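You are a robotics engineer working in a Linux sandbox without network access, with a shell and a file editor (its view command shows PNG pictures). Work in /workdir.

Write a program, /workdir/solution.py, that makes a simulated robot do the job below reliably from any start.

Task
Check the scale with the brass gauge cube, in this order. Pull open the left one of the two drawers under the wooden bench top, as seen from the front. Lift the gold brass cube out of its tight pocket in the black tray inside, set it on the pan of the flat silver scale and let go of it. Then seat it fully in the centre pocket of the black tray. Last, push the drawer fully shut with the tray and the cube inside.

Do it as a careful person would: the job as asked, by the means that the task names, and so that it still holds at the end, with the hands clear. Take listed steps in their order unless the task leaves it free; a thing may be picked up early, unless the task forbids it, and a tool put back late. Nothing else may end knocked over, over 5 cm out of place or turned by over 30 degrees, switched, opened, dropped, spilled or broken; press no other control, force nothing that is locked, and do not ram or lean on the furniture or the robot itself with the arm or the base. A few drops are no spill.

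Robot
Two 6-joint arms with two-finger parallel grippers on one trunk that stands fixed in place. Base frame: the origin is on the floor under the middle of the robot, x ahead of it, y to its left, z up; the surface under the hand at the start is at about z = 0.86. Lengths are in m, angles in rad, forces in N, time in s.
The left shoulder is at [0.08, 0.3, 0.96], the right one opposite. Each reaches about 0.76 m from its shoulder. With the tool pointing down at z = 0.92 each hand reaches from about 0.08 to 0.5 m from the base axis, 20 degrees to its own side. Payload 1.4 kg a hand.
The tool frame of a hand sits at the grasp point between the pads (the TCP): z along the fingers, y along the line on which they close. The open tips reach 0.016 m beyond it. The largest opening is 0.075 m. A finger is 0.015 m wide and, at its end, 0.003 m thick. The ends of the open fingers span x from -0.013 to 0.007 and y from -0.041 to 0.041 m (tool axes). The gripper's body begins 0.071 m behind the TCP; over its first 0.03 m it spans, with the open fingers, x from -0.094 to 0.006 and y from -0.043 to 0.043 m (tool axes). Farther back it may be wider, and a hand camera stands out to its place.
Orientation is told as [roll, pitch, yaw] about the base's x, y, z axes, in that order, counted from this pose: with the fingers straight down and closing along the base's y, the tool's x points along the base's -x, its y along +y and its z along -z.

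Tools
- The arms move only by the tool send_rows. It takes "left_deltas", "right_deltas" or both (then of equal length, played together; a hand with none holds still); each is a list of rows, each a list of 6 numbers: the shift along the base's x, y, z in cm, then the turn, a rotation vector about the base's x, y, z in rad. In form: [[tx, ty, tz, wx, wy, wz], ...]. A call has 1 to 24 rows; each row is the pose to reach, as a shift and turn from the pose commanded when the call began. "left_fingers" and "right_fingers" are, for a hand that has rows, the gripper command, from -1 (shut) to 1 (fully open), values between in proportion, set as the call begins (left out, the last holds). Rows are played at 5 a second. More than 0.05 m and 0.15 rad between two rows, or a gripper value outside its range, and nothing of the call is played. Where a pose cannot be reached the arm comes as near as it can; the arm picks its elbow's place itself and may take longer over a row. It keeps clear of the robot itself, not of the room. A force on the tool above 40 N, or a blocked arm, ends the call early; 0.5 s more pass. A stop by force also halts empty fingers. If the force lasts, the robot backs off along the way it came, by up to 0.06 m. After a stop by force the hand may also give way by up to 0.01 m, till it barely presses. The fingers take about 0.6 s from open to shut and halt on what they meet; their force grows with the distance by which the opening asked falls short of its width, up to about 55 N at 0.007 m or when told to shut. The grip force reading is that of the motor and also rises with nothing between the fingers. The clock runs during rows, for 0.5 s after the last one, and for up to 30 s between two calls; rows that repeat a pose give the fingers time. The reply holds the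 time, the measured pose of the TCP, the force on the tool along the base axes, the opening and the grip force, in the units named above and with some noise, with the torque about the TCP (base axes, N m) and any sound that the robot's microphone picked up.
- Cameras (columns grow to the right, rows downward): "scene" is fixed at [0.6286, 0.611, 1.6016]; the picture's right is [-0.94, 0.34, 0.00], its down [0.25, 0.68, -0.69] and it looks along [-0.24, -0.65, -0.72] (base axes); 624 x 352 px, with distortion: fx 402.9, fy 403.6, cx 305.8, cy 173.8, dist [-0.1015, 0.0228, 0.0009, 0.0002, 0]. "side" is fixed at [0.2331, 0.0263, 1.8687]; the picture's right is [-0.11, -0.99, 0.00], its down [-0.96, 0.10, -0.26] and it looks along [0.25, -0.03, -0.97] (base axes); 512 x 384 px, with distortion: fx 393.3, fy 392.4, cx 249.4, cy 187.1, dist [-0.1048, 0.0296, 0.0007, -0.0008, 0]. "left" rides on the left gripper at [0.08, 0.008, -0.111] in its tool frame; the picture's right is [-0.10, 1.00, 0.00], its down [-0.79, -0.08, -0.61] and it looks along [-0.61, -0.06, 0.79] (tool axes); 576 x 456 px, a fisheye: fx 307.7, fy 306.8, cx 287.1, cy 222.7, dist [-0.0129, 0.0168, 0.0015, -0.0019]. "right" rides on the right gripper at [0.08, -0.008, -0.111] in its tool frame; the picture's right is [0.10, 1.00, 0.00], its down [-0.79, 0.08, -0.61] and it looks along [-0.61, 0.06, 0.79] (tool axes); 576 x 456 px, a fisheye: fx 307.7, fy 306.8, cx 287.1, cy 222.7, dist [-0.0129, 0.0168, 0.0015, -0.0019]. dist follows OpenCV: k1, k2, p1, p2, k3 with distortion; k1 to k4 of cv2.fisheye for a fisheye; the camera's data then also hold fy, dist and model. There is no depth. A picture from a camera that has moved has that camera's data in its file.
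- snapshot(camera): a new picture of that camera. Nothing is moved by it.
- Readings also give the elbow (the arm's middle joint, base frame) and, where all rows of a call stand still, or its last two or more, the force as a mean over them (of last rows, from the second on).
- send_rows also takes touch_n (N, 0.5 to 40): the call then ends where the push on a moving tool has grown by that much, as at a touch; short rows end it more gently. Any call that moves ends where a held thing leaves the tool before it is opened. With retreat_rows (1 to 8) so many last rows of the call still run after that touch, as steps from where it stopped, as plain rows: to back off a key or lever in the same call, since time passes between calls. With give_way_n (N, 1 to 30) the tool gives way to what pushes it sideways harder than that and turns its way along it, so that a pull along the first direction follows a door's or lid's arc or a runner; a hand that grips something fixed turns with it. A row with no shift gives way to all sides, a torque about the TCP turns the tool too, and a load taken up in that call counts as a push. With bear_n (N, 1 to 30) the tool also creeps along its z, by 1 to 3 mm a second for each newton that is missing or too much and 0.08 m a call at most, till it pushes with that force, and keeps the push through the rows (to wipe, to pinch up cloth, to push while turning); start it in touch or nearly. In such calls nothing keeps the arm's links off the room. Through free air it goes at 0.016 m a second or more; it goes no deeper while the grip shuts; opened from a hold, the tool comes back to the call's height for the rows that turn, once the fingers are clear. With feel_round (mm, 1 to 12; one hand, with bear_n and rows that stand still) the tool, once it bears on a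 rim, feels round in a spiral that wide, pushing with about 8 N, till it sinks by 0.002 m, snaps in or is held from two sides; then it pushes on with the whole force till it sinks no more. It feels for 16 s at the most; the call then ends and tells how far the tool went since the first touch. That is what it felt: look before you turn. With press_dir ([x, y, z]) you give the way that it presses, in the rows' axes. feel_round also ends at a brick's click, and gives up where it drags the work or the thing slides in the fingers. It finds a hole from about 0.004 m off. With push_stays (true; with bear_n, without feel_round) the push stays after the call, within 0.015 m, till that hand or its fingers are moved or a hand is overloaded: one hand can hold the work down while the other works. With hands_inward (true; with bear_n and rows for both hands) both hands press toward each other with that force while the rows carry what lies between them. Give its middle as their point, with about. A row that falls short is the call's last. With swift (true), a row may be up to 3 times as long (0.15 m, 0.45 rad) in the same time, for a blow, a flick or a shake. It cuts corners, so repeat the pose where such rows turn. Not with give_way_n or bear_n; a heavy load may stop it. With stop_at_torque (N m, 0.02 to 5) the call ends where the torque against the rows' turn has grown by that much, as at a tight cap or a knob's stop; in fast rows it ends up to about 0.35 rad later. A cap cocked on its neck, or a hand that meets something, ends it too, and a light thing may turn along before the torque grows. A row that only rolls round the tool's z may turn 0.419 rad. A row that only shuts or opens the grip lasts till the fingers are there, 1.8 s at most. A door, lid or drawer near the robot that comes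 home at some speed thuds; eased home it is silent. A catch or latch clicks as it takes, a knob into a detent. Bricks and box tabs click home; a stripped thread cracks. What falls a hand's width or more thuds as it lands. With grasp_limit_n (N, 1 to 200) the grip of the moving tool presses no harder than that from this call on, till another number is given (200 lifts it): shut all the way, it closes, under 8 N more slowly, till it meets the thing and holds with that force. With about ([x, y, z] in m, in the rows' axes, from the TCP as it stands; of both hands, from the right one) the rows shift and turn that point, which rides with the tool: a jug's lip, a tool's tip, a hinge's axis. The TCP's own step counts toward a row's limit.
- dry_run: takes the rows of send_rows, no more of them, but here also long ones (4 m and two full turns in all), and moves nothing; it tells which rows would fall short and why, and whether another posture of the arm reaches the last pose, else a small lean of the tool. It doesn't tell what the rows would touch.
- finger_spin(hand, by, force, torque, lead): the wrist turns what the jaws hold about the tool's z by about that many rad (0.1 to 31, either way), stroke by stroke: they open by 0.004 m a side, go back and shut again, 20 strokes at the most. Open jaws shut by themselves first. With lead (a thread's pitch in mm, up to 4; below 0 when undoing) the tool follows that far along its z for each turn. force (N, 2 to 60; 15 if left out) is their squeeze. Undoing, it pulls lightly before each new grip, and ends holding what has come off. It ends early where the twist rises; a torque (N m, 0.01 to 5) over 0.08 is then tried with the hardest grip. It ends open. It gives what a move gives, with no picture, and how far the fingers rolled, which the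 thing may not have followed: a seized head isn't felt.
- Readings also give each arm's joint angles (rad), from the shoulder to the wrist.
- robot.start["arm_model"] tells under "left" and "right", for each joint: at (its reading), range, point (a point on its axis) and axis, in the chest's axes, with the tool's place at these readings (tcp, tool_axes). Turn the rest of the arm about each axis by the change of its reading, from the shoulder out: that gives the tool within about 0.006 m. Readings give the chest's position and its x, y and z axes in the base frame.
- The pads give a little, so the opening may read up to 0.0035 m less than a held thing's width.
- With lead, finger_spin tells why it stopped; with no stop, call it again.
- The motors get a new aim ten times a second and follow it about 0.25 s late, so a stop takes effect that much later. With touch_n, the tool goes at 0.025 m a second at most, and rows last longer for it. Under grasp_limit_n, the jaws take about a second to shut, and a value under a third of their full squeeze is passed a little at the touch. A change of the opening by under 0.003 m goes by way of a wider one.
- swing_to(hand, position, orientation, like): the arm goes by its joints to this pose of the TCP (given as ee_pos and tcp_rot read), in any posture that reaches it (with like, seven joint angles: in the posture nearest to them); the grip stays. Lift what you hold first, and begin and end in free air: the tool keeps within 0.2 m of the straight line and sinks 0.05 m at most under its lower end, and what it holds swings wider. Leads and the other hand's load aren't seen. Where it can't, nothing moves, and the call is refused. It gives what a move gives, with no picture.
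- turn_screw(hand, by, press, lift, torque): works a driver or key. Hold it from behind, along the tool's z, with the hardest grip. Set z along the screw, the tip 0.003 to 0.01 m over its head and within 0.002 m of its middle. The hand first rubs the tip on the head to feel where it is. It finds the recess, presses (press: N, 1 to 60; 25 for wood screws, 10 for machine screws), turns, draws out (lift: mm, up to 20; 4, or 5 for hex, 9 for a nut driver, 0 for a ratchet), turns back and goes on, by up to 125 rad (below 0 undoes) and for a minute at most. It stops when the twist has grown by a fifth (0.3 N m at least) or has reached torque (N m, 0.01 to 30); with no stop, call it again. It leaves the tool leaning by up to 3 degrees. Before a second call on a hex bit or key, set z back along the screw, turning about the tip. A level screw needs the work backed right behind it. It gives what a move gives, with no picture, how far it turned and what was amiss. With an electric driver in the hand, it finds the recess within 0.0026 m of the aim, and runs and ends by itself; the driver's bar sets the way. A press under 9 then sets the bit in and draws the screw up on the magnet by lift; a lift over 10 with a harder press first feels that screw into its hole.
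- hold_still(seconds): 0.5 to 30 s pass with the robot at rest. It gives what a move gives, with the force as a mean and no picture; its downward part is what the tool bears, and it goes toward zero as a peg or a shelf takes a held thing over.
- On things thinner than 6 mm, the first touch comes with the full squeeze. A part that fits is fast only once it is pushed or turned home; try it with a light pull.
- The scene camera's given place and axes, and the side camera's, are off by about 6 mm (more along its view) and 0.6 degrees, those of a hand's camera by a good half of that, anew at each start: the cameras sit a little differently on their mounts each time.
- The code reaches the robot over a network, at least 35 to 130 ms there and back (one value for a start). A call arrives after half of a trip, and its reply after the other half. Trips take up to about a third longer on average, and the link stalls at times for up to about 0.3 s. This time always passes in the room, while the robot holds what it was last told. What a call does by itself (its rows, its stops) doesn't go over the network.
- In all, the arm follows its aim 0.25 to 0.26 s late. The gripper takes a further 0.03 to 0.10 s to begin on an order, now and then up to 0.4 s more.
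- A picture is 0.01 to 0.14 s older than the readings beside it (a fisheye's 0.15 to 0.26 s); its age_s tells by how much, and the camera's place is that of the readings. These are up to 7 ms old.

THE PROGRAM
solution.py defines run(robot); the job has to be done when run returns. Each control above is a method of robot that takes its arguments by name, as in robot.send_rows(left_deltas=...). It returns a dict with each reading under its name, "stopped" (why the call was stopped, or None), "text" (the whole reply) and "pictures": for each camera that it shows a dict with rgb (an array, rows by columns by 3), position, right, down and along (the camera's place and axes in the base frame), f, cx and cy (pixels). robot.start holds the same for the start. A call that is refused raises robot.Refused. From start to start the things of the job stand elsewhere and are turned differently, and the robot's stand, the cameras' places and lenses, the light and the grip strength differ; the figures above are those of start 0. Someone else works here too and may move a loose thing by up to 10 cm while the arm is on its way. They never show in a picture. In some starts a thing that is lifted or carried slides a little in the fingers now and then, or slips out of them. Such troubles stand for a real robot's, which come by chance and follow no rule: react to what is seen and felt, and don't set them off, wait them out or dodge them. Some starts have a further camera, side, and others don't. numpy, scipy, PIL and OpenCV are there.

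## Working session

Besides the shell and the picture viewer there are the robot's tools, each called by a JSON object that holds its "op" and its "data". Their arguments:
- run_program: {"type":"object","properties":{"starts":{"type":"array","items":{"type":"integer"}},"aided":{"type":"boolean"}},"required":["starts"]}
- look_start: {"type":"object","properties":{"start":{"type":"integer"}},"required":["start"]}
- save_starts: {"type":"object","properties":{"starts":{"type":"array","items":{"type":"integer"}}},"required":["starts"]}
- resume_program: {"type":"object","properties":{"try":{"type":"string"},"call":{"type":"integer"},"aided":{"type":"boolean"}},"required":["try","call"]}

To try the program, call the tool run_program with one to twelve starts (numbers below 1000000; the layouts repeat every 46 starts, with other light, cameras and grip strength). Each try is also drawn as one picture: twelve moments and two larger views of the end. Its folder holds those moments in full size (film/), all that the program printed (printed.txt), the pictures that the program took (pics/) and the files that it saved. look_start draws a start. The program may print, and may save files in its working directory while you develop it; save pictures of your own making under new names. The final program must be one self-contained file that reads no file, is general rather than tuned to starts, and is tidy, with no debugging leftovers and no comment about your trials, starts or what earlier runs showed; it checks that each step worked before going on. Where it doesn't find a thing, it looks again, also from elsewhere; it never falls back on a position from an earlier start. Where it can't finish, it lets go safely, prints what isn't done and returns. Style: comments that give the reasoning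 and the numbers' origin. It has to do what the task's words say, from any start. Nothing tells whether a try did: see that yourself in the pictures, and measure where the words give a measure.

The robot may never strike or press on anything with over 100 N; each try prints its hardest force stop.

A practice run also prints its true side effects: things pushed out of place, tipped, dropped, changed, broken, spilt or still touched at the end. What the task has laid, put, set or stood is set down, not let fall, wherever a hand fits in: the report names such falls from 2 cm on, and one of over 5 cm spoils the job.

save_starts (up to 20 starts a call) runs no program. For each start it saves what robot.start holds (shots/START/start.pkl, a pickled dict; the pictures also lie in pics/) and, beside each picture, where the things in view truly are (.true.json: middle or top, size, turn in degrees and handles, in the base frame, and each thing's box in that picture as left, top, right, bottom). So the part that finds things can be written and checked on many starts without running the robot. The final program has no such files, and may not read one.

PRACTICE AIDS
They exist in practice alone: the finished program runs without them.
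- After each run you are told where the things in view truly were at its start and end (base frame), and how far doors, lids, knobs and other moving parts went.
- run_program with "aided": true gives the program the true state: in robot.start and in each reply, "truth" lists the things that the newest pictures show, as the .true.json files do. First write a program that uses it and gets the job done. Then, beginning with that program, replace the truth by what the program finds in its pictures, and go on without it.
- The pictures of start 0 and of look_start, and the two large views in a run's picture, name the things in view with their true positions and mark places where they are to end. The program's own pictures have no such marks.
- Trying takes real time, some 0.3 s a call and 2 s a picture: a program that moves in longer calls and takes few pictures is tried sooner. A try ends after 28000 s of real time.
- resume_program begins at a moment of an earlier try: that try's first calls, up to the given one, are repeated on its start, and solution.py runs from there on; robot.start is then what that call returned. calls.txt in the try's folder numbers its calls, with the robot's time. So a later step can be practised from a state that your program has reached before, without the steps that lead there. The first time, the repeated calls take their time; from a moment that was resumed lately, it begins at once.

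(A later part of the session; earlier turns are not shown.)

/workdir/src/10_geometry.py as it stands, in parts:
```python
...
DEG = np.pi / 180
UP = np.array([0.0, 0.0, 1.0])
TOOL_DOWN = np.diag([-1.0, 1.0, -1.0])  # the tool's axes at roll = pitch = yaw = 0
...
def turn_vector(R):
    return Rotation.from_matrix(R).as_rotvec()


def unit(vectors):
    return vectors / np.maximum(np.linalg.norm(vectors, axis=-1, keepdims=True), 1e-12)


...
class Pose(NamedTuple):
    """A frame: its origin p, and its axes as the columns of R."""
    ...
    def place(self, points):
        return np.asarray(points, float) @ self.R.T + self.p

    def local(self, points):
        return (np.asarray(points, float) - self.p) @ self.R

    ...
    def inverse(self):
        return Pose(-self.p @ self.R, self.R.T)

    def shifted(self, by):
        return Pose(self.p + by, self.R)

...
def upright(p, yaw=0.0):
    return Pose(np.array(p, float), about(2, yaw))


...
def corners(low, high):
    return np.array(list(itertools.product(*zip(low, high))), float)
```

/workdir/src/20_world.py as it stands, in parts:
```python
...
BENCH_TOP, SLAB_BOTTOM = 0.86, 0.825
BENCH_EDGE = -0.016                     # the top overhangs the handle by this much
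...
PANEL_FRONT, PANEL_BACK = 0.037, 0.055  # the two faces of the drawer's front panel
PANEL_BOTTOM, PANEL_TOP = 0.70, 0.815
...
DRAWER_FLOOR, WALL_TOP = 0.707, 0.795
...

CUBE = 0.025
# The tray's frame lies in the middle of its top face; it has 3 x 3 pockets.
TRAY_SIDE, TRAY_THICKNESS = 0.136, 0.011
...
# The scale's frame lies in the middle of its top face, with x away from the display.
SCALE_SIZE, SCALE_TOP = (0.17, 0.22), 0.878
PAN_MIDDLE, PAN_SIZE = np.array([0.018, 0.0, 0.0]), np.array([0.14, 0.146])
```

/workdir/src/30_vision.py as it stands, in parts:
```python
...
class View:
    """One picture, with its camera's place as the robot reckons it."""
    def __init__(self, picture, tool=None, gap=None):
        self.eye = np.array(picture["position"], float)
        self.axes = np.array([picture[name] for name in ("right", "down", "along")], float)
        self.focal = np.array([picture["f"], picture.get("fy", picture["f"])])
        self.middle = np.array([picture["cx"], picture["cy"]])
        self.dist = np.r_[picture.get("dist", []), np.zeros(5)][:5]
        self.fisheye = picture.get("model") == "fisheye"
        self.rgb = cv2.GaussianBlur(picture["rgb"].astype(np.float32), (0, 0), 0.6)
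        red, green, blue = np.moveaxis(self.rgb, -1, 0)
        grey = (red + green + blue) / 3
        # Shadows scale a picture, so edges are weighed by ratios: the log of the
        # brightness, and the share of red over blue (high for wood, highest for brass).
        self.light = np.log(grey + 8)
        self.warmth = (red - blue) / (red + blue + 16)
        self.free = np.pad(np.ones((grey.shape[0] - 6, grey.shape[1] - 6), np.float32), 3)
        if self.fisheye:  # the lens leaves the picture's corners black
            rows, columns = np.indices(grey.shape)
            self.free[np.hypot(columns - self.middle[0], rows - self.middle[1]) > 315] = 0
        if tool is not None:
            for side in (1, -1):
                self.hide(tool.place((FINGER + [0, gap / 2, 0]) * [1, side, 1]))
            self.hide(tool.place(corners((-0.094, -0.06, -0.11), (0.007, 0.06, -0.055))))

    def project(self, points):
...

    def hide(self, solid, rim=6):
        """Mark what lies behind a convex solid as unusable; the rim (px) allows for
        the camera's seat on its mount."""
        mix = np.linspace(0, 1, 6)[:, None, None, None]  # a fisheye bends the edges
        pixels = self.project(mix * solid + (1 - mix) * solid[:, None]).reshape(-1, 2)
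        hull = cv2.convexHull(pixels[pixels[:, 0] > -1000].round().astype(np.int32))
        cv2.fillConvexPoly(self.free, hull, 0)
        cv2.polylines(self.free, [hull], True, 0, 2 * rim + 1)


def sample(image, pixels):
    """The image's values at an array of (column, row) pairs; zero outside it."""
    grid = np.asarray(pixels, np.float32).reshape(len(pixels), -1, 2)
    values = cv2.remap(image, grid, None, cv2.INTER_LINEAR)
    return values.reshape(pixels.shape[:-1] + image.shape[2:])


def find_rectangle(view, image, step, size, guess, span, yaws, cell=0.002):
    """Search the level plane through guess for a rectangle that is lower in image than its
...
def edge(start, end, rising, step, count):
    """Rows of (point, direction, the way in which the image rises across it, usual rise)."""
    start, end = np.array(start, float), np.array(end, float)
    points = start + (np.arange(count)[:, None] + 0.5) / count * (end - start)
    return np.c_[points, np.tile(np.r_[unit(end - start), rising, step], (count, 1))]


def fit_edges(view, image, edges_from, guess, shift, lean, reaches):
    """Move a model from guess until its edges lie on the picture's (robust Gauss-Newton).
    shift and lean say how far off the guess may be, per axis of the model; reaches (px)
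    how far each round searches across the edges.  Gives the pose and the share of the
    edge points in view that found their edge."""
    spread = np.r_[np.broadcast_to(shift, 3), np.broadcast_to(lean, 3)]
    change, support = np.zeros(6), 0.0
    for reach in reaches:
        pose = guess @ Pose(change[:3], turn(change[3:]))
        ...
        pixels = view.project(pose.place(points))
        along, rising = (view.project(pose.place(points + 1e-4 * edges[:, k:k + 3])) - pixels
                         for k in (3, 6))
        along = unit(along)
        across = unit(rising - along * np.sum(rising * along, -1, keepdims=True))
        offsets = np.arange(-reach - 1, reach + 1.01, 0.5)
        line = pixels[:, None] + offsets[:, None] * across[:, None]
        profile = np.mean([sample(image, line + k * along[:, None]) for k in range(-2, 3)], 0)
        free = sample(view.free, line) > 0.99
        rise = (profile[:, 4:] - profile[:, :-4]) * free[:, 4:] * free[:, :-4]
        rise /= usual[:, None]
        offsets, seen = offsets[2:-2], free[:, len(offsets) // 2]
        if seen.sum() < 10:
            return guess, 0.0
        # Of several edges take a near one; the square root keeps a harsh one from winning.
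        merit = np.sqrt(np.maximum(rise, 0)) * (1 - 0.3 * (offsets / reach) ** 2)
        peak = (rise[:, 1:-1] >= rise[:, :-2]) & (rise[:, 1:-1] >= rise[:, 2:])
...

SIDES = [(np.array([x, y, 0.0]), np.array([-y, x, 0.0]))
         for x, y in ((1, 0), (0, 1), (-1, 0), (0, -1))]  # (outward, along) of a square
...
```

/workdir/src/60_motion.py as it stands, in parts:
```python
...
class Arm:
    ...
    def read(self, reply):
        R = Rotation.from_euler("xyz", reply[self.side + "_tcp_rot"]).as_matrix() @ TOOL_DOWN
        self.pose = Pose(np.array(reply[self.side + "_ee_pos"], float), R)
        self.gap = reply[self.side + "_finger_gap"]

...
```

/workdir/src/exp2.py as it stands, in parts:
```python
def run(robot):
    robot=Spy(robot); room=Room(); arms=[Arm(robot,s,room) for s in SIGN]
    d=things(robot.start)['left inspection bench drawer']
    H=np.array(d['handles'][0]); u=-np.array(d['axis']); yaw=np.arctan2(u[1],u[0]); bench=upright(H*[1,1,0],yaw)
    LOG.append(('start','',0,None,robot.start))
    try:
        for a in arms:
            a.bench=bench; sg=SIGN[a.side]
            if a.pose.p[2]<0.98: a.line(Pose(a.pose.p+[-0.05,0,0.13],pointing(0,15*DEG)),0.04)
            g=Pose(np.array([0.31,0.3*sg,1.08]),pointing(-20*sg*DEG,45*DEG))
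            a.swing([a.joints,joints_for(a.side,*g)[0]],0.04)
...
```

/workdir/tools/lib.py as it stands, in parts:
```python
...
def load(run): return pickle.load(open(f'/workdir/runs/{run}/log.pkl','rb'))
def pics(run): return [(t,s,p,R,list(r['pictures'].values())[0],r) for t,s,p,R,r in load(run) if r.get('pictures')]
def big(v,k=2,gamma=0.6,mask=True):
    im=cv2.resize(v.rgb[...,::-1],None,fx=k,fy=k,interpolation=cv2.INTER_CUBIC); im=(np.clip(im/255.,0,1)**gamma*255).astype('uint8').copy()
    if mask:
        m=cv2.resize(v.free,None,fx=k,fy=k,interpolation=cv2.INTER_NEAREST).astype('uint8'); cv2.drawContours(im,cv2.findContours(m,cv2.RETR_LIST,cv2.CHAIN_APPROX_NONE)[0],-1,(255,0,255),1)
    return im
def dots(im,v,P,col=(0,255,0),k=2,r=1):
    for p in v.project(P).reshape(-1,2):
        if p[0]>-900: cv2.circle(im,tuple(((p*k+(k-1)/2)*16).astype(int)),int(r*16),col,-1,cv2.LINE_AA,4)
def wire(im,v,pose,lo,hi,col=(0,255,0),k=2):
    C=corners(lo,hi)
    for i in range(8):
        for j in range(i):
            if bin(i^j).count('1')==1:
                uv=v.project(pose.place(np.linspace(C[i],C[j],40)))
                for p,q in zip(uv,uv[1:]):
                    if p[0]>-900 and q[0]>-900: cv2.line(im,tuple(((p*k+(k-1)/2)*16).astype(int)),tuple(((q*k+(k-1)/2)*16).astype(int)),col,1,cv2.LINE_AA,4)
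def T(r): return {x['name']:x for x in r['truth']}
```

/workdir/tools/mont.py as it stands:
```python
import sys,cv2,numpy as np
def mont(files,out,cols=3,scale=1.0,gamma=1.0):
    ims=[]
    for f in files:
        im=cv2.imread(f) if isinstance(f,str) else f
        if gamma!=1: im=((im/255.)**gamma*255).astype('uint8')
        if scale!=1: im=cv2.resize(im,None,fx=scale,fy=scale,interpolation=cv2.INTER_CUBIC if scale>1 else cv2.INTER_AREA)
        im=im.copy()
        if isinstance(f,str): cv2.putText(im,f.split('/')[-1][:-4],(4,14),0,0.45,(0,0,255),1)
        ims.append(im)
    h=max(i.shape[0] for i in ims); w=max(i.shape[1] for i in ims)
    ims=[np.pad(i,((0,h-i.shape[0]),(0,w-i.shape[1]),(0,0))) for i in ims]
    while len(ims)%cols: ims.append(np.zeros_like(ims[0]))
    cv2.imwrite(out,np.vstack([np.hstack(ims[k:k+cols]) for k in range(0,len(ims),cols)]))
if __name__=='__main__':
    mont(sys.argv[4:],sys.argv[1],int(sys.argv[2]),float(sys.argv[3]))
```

View /tmp/m.png

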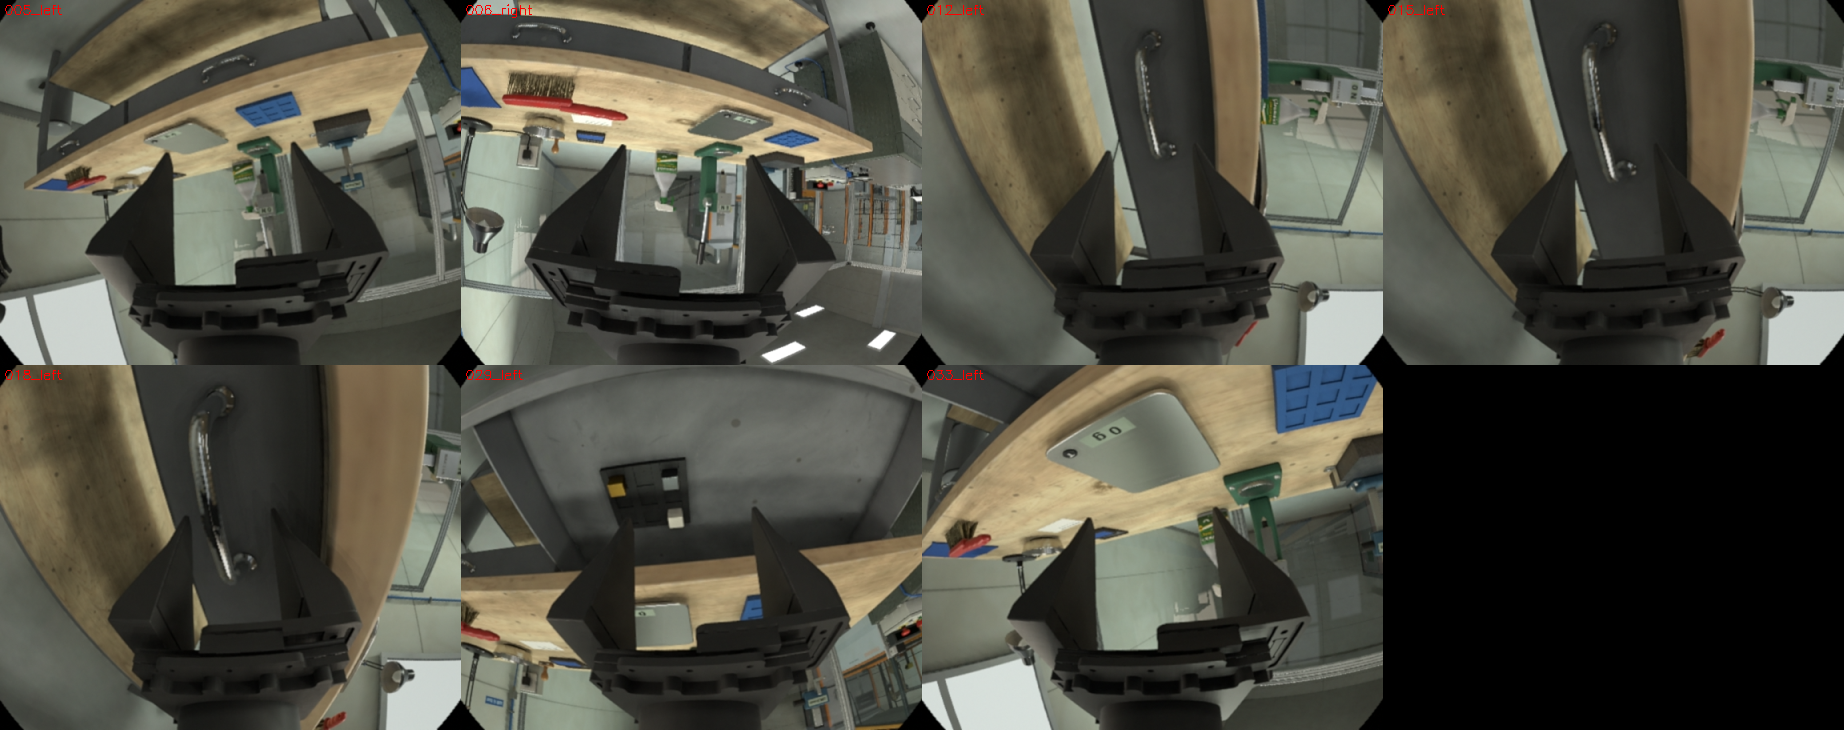

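```bash
cd /workdir && python3 - <<'E'
s=open('src/30_vision.py').read()
s=s.replace('''    def hide(self, solid, rim=6):''','''    def ray(self, pixel):
        K = np.array([[self.focal[0], 0, self.middle[0]], [0, self.focal[1], self.middle[1]],
                      [0, 0, 1]])
        pixel = np.array(pixel, float).reshape(1, 1, 2)
        flat = (cv2.fisheye.undistortPoints(pixel, K, self.dist[:4]) if self.fisheye
                else cv2.undistortPoints(pixel, K, self.dist))
        return unit(np.r_[flat.ravel(), 1] @ self.axes)

    def hide(self, solid, rim=6):''')
s=s.replace("def fit_edges(view, image, edges_from, guess, shift, lean, reaches):","def fit_edges(view, image, edges_from, guess, shift, lean, reaches, usable=None):")
s=s.replace("        free = sample(view.free, line) > 0.99","        free = sample(view.free if usable is None else usable, line) > 0.99")
s=s.replace("""        if self.fisheye:  # the lens leaves the picture's corners black
            rows, columns = np.indices(grey.shape)
            self.free[np.hypot(columns - self.middle[0], rows - self.middle[1]) > 315] = 0
""","""        if self.fisheye:  # the lens leaves the picture's corners black
            rows, columns = np.indices(grey.shape)
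            self.free[np.hypot(columns - self.middle[0], rows - self.middle[1]) > 315] = 0
        self.whole = self.free.copy()
""")
s+='''
def gold_patches(view):
    """Middles (px), areas and masks of the patches that have the colour of brass: both red
    and green far above blue.  On this measure wood stays under 0.2 and brass is over 0.35."""
    red, green, blue = np.moveaxis(view.rgb, -1, 0)
    gold = (np.minimum(red, 1.15 * green) - blue) / (red + blue + 16) * (red > green)
    mask = cv2.morphologyEx((gold > 0.3).astype(np.uint8), cv2.MORPH_CLOSE, np.ones((3, 3)))
    count, labels, stats, _ = cv2.connectedComponentsWithStats(mask)
    patches = []
    for label in np.flatnonzero(stats[1:, cv2.CC_STAT_AREA] >= 12) + 1:
        # A glint bleaches part of a face, so take the patch's convex hull.
        hull = cv2.convexHull(cv2.findNonZero((labels == label).astype(np.uint8)))
        moments = cv2.moments(hull)
        if moments["m00"] > 0:
            patches.append((np.array([moments["m10"], moments["m01"]]) / moments["m00"],
                            moments["m00"] + cv2.arcLength(hull, True) / 2))
    return patches


def fit_cube(view, guess, shift, lean, reaches=(8, 5, 3, 2, 2)):
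    """Fit the cube's outline, and the creases between its faces, to the picture."""
    red, blue = view.rgb[..., 0], view.rgb[..., 2]
    radius = np.linalg.norm(view.project(guess.p + CUBE * view.axes[0]) - view.project(guess.p))
    angles = np.linspace(0, 2 * np.pi, 60)
    ring = view.project(guess.p) + 1.1 * radius * np.c_[np.cos(angles), np.sin(angles)]
    # Linear in the colours, so blur does not shift its edges; zero on the background.
    gold = red - blue - np.median(sample(view.warmth, ring)) * (red + blue)
    normals = np.vstack([np.eye(3), -np.eye(3)])
    shade = sample(gold, view.project(guess.place(normals * CUBE / 2)))

    def cube_edges(eye):
        facing = unit(eye - normals * CUBE / 2) @ normals.T
        shown = np.diag(facing) > 0
        edges = []
        for a, b in itertools.permutations(range(6), 2):
            along = np.cross(normals[a], normals[b])
            if not shown[a] or not along.any():
                continue
            middle, half = (normals[a] + normals[b]) * CUBE / 2, along * CUBE * 0.42
            if not shown[b]:
                edges.append(edge(middle - half, middle + half, -normals[a] - normals[b], 12, 8))
            elif shade[a] > shade[b] + 10 and min(facing[a, a], facing[b, b]) > 0.25:
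                edges.append(edge(middle - half, middle + half, normals[a] - normals[b], 25, 8))
        return np.vstack(edges)

    return fit_edges(view, gold, cube_edges, guess, shift, lean, reaches, view.whole)

'''
open('src/30_vision.py','w').write(s)
E
cat > /tmp/a.py <<'E'
exec(open('/workdir/tools/lib.py').read())
ims=[]; rng=np.random.default_rng(0)
for s in (2,3,4,5,10,11):
  for t,sd,p,R,c,r in pics(f'009_start{s}'):
    if t.startswith('tray'):
        tr=T(r)['black sample tray middle centre pocket']; true=upright(np.array(tr['top'])+[0,0,0.003],(tr['yaw']+90)*DEG)
        v=View(c,Pose(p,R),r['gap'])
        g,sc=find_rectangle(v,v.light,0.25,(TRAY_SIDE,)*2,true.shifted([0.03,-0.04,-0.003]),0.15,np.arange(-40,46,10)*DEG)
        f,su=fit_edges(v,v.light,tray_outline,g,0.015,4*DEG,(16,12,8,5,3,2,2))
        C=f@upright([-0.042,-0.042,0.0095]); px=v.project(C.p); pa=gold_patches(v); m,area=min(pa,key=lambda x:np.linalg.norm(x[0]-px))
        d=v.ray(m); rg=v.focal[0]*CUBE*np.sqrt(abs(d@C.R).sum()/area)
        g=Pose(v.eye+rg*d,true.R); cb,su=fit_cube(v,g,0.01,4*DEG)
        print(s,t,len(pa),'range',np.linalg.norm(C.p-v.eye).round(4),rg.round(4),np.linalg.norm(cb.p-v.eye).round(4),round(su,2),(C.local(cb.p)*1000).round(1),(turn_vector(C.R.T@cb.R)/DEG).round(1))
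        k=6; im=big(v,k,mask=False); wire(im,v,cb,[-.0125]*3,[.0125]*3,k=k); x,y=(px*k).astype(int); im=np.pad(im,((200,200),(200,200),(0,0)))
        ims.append(im[y+40:y+360,x+40:x+360])
mont(ims,'/tmp/m.png',6,1)
E
python3 /tmp/a.py
```

```text
2 tray0 1 range 0.2925 0.2867 0.2913 0.96 [ 0.1 -0.2  1.4] [1.8 1.8 0.6]
2 tray1 1 range 0.2144 0.2241 0.2226 0.86 [ 3.3 -1.9 -7.2] [ 0.2 -1.2 -0.3]
3 tray0 1 range 0.2851 0.4711 0.4705 0.52 [  52.2   -9.6 -177.9] [-3.2 -2.   3.1]
3 tray1 2 range 0.2089 0.218 0.2185 0.8 [ 3.4 -2.1 -8.8] [-0.2 -0.1  0.2]
4 tray0 1 range 0.2909 0.3163 0.3142 0.73 [  7.1  -4.4 -21.7] [ 1.3  0.6 -1.3]
4 tray1 1 range 0.211 0.2288 0.2208 0.95 [ 3.3 -2.6 -8.9] [ 1.5 -1.3 -0.3]
5 tray0 1 range 0.2902 0.3597 0.3621 0.58 [ 28.4  -7.2 -65.7] [-1.6 -4.   1.5]
5 tray1 1 range 0.2122 0.2329 0.2333 0.66 [  9.1  -5.3 -18.4] [-2.5 -0.4 -0.9]
10 tray0 3 range 0.2783 0.3347 0.3343 0.46 [ 23.4  -1.1 -51. ] [-4.   1.1  1.6]
10 tray1 1 range 0.2056 0.281 0.2806 0.44 [ 49.   -5.2 -56.6] [-3.8 -0.4  1.7]
11 tray0 3 range 0.276 0.2776 0.2879 0.88 [ 6.8 -1.9 -9.6] [-0.3 -0.4 -0.9]
11 tray1 2 range 0.211 0.2213 0.2224 0.79 [ 8.5 -2.6 -7.1] [ 0.1 -2.8  0.3]
```

View /tmp/m.png

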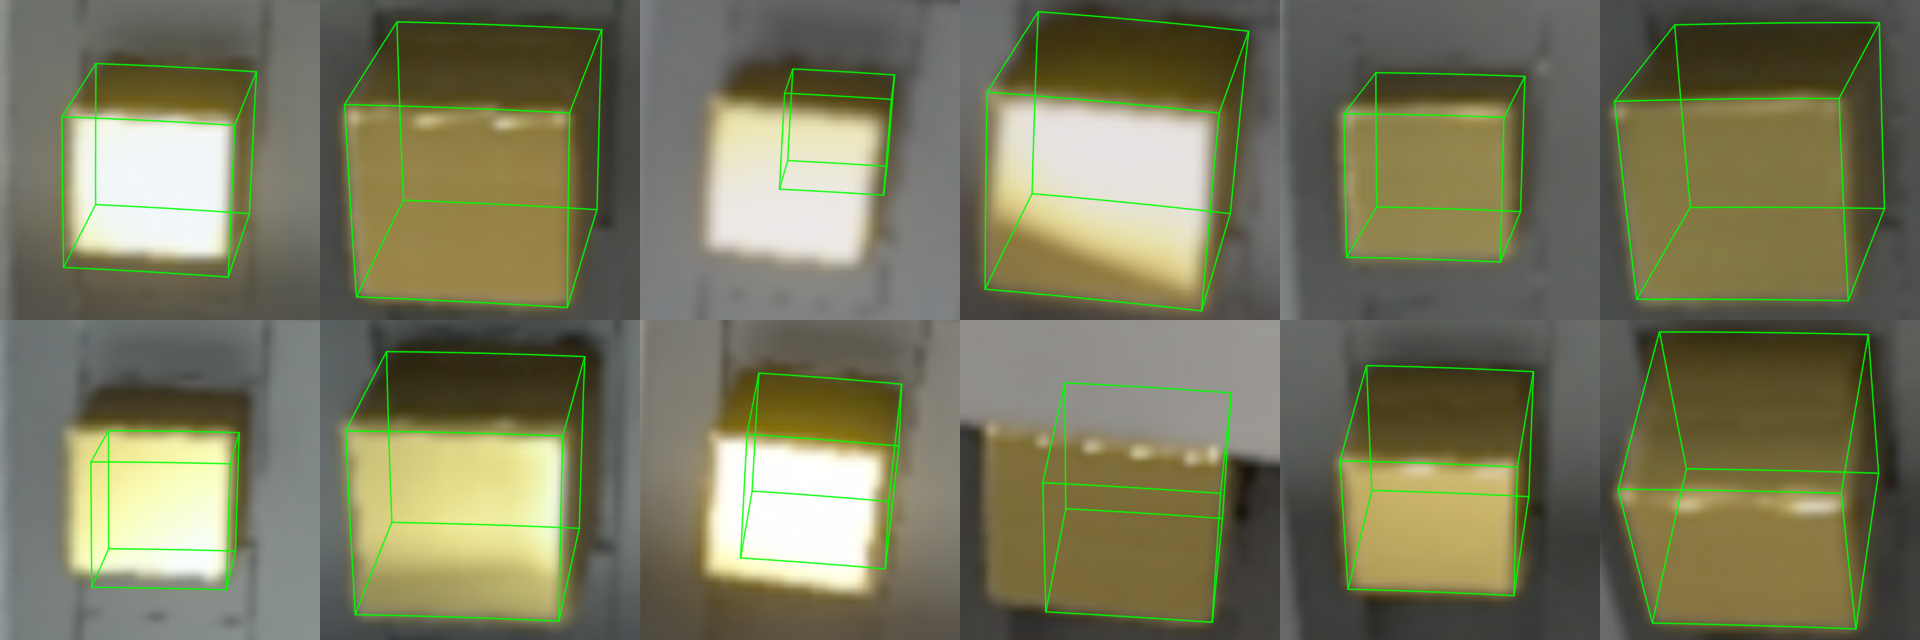

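```bash
cd /workdir && python3 - <<'E'
s=open('src/30_vision.py').read()
s=s.replace('''SIDES = [(np''','''def slide_edges(view, image, edges, guess, shifts, yaws=(0.0,), width=0.002):
    """Try a model at each shift and yaw from guess.  Gives the pose at which its edges show
    best, and how well, from 0 to 1; edges mostly out of view count for less."""
    best = (guess, 0.0)
    for yaw in yaws:
        frame = guess @ upright((0, 0, 0), yaw)
        points = edges[:, :3] + np.asarray(shifts)[:, None]
        high, low = (view.project(frame.place(points + sign * width * edges[:, 6:9]))
                     for sign in (1, -1))
        seen = sample(view.free, high) * sample(view.free, low)
        rise = np.tanh((sample(image, high) - sample(image, low)) / edges[:, 9])
        scores = np.sum(rise * seen, 1) / np.maximum(seen.sum(1), len(edges) / 3)
        if scores.max() > best[1]:
            best = (frame @ upright(shifts[np.argmax(scores)]), float(scores.max()))
    return best


SIDES = [(np''')
open('src/30_vision.py','w').write(s)
E
cat > /tmp/a.py <<'E'
exec(open('/workdir/tools/lib.py').read())
def overviews():
    for s in (2,3,4,5,10,11):
        for t,sd,p,R,c,r in pics(f'009_start{s}'):
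            if t.startswith('tray'): yield (s,t),View(c,Pose(p,R),r['gap']),T(r)
    for s in (11,15,28):
        L=[x for x in load(f'010_start{s}') if x[0].startswith('look')]; t,sd,n,last,r=L[-2]
        tool=Pose(np.array(last[sd+'_ee_pos']),Rotation.from_euler('xyz',last[sd+'_tcp_rot']).as_matrix()@TOOL_DOWN)
        yield (s,'ov'),View(r['pictures'][sd],tool,last[sd+'_finger_gap']),T(r)
ims=[]
for name,v,tr_ in overviews():
        tr=tr_['black sample tray middle centre pocket']; true=upright(np.array(tr['top'])+[0,0,0.003],(tr['yaw']+90)*DEG)
        d=tr_['left inspection bench drawer']; D=upright(np.array(d['handles'][0])*[1,1,0],true.yaw); B=D@upright([d['now'],0,0])
        g,sc=find_rectangle(v,v.light,0.25,(TRAY_SIDE,)*2,true.shifted([0.03,-0.04,-0.003]),0.15,np.arange(-40,46,10)*DEG)
        f,su=fit_edges(v,v.light,tray_outline,g,0.015,4*DEG,(16,12,8,5,3,2,2))
        tb=B.inverse()@true; Bs=f@tb.inverse()   # true bench as seen
        G=Bs@upright([0.017,-0.02,0],2*DEG)
        X=np.arange(-.05,.05,.002)[:,None]
        e=edge((BENCH_EDGE,-.4,SLAB_BOTTOM),(BENCH_EDGE,.4,SLAB_BOTTOM),unit(np.array([-1,0,1.])),0.08,60)
        b,s1=slide_edges(v,v.warmth,e,G,X*[1,0,0],np.arange(-5,5.1,.5)*DEG)
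        op=d['now']+0.015
        e=np.vstack([edge((PANEL_BACK-op+.02,sg*.33,z),(-.03,sg*.33,z),(0,sg*k,0),0.1,20) for sg in (1,-1) for z,k in((WALL_TOP,1),(DRAWER_FLOOR,-1))])
        b2,s2=slide_edges(v,v.light,e,b,X*[0,1,0])
        e=edge((PANEL_BACK-op,-.3,PANEL_TOP),(PANEL_BACK-op,.3,PANEL_TOP),(-1,0,0),0.1,60)
        b3,s3=slide_edges(v,v.light,e,b2,X*[1,0,0],width=0.0015)
        est=b2.inverse()@f
        print(name,round(su,2),np.round([s1,s2,s3],2),'tray err',((est.p-tb.p)*1000).round(1),'yaw',round(est.yaw/DEG,1),'opening err',round(1000*(op-b2.local(b3.p)[0]-d['now']),1))
E
python3 /tmp/a.py
```

```text
(2, 'tray0') 0.95 [0.06 0.96 0.  ] tray err [-47.9   1.4  -0. ] yaw 0.5 opening err 15.0
(2, 'tray1') 0.94 [0.59 0.43 0.  ] tray err [ 3. -4. -0.] yaw 0.0 opening err 15.0
(3, 'tray0') 0.95 [0.24 0.86 0.95] tray err [ 3.2 -3.1 -0. ] yaw 0.5 opening err -3.0
(3, 'tray1') 0.94 [0.58 0.64 0.56] tray err [ 3.4  1.7 -0. ] yaw 1.0 opening err -1.0
(4, 'tray0') 0.96 [0.42 0.79 0.97] tray err [ 1.5 -3.8 -0. ] yaw 0.5 opening err -1.0
(4, 'tray1') 0.94 [0.63 0.74 0.86] tray err [ 4.5 -7.5  0. ] yaw 1.5 opening err -3.0
(5, 'tray0') 0.95 [0.39 0.95 0.  ] tray err [2.1 0.6 0. ] yaw 0.5 opening err 15.0
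(5, 'tray1') 0.94 [0.74 0.78 0.  ] tray err [2.1 0.6 0. ] yaw 0.5 opening err 15.0
(10, 'tray0') 0.95 [0.62 0.75 0.67] tray err [ 3.  -1.8 -0. ] yaw 0.5 opening err -3.0
(10, 'tray1') 0.64 [0.65 0.58 0.37] tray err [ 1.1 -7.  -0. ] yaw 2.0 opening err -1.0
(11, 'tray0') 0.95 [0.62 0.66 0.  ] tray err [ 5. -0.  0.] yaw -0.0 opening err 15.0
(11, 'tray1') 0.94 [0.78 0.48 0.  ] tray err [20.7 -5.   0. ] yaw -1.0 opening err 15.0
(11, 'ov') 0.95 [0.3  0.76 0.96] tray err [ 3. -0.  0.] yaw 0.0 opening err -1.0
(15, 'ov') 0.96 [0.56 0.33 0.16] tray err [ -2.7 -11.3  -0. ] yaw 1.0 opening err 15.0
(28, 'ov') 0.91 [0.27 0.45 0.98] tray err [ 3.   1.8 -0. ] yaw -0.5 opening err -7.0
```

```bash
cd /workdir && python3 - <<'E'
s=open('src/30_vision.py').read()
i=s.index('def gold_patches'); s=s[:i]+'''def scale_outline(eye):
    """The grey plate against the wood, without its rounded corners."""
    edges, half = [], np.r_[np.array(SCALE_SIZE) / 2, 0]
    for out, along in SIDES:
        middle = out * half - UP * SCALE_PLATE * (eye @ out > abs(out @ half))
        reach = along * (abs(along @ half) - 0.02)
        edges.append(edge(middle - reach, middle + reach, out, 0.05, 24))
    return np.vstack(edges)


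def gold_patches(view):
    """Middles and areas (px) of the patches that have the colour of brass: both red and
    green far above blue.  On this measure wood stays under 0.22 and brass is over 0.35."""
    red, green, blue = np.moveaxis(view.rgb, -1, 0)
    gold = (np.minimum(red, 1.1 * green) - blue) / (red + blue + 16) * (red > 0.97 * green)
    count, labels, stats, _ = cv2.connectedComponentsWithStats((gold > 0.27).astype(np.uint8))
    patches = []
    for label in np.flatnonzero(stats[1:, cv2.CC_STAT_AREA] >= 12) + 1:
        # A glint bleaches part of a face, so take the patch's convex hull.
        hull = cv2.convexHull(cv2.findNonZero((labels == label).astype(np.uint8)))
        moments = cv2.moments(hull)
        if moments["m00"] > 0:
            patches.append((np.array([moments["m10"], moments["m01"]]) / moments["m00"],
                            moments["m00"] + cv2.arcLength(hull, True) / 2))
    return patches


def fit_cube(view, guess, shift, lean, reaches=(10, 6, 4, 3, 2, 2)):
    """Fit the cube's outline, and the creases between its faces, to the picture."""
    red, green, blue = np.moveaxis(view.rgb, -1, 0)
    radius = np.linalg.norm(view.project(guess.p + CUBE * view.axes[0]) - view.project(guess.p))
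    angles = np.linspace(0, 2 * np.pi, 60)
    ring = view.project(guess.p) + 1.1 * radius * np.c_[np.cos(angles), np.sin(angles)]
    # Linear in the colours, so that blur does not shift its edges, and zero on the
    # background.  A face that mirrors a lamp turns white, and counts by its brightness.
    gold = np.maximum(red - blue - np.median(sample(view.warmth, ring)) * (red + blue),
                      0.6 * (green - 1.6 * np.percentile(sample(green, ring), 80)))
    normals = np.vstack([np.eye(3), -np.eye(3)])
    shade = sample(green, view.project(guess.place(normals * CUBE / 2)))

    def cube_edges(eye):
        facing = np.sum(unit(eye - normals * CUBE / 2) * normals, 1)
        edges = []
        for a, b in itertools.permutations(range(6), 2):
            along, out = np.cross(normals[a], normals[b]), normals[a] + normals[b]
            if facing[a] < 0 or not along.any():
                continue
            axis, half = out * (CUBE / 2 - CUBE_ROUNDING), along * CUBE * 0.42
            if facing[b] < 0:
                sideways = unit(np.cross(eye - axis, along))
                middle = axis + CUBE_ROUNDING * sideways * np.sign(sideways @ out)
                edges.append(edge(middle - half, middle + half, -out, 12, 8))
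            elif shade[a] > shade[b] + 15 and min(facing[a], facing[b]) > 0.25:
                middle = axis + CUBE_ROUNDING * unit(out)
                edges.append(edge(middle - half, middle + half, normals[a] - normals[b], 30, 6))
        return np.vstack(edges)

    return fit_edges(view, gold, cube_edges, guess, shift, lean, reaches, view.whole)

'''
open('src/30_vision.py','w').write(s)
s=open('src/20_world.py').read()
s=s.replace("CUBE = 0.025\n","CUBE, CUBE_ROUNDING = 0.025, 0.001\n").replace("SCALE_SIZE, SCALE_TOP = (0.17, 0.22), 0.878","SCALE_SIZE, SCALE_TOP, SCALE_PLATE = (0.17, 0.22), 0.878, 0.008")
open('src/20_world.py','w').write(s)
E
cat > /tmp/a.py <<'E'
exec(open('/workdir/tools/lib.py').read())
def views():
    for s in (2,3,4,5,10,11):
        for t,sd,p,R,c,r in pics(f'009_start{s}'):
            if t.startswith('scale'): yield (s,t),View(c,Pose(p,R),r['gap']),T(r)
    for s in (11,15,28):
        L=[x for x in load(f'010_start{s}') if x[0].startswith('look')]; t,sd,n,last,r=L[-1]
        tool=Pose(np.array(last[sd+'_ee_pos']),Rotation.from_euler('xyz',last[sd+'_tcp_rot']).as_matrix()@TOOL_DOWN)
        yield (s,'ov'),View(r['pictures'][sd],tool,last[sd+'_finger_gap']),T(r)
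ims=[]
for name,v,tr_ in views():
        tr=tr_['parts scale']; true=upright(np.array(tr['centre'])+[0,0,0.009],(tr['yaw']+90)*DEG)
        g,sc=find_rectangle(v,v.warmth,0.12,SCALE_SIZE,true.shifted([0.03,-0.04,-0.003]),0.15,np.arange(-40,46,10)*DEG,0.003)
        f,su=fit_edges(v,v.warmth,scale_outline,g,0.015,4*DEG,(16,12,8,5,3,2,2))
        print(name,round(sc,2),round(su,2),(true.local(f.p)*1000).round(1),(turn_vector(true.R.T@f.R)/DEG).round(1))
        im=big(v,gamma=1); dots(im,v,g.place(scale_outline(g.local(v.eye))[:,:3]),(0,0,255)); dots(im,v,f.place(scale_outline(f.local(v.eye))[:,:3])); wire(im,v,f,(-.052,-.073,0),(.088,.073,0),(255,0,0))
        ims.append(im[20:420,270:900])
mont(ims,'/tmp/m.png',3,1)
E
python3 /tmp/a.py
```

```text
(2, 'scale') 0.43 0.43 [-0.8 39.3 -4.3] [ 1.7 -1.2  1. ]
(3, 'scale') 0.39 0.57 [-23.6  30.5  11.8] [ 3.3 -3.2 -0.3]
(4, 'scale') 0.35 0.42 [-10.3 -32.4   0.2] [-1.  -1.3  1.2]
(5, 'scale') 0.39 0.57 [-30.8 -36.1   4.2] [-1.1 -0.7 -1.8]
(10, 'scale') 0.47 0.58 [20.6 34.1 -8.1] [-1.6 -2.1  0.4]
(11, 'scale') 0.33 0.57 [-23.1 -37.3   6.6] [-3.1 -1.7 -4.9]
(11, 'ov') 0.41 0.6 [-20.2 -31.9  10.4] [-2.4 -3.1  1.7]
(15, 'ov') 0.42 0.47 [-16.5  38.   -0.7] [ 1.5 -0.5 -1. ]
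(28, 'ov') 0.41 0.52 [-22.9  27.3  10.8] [-1.  -4.6  2.4]
```

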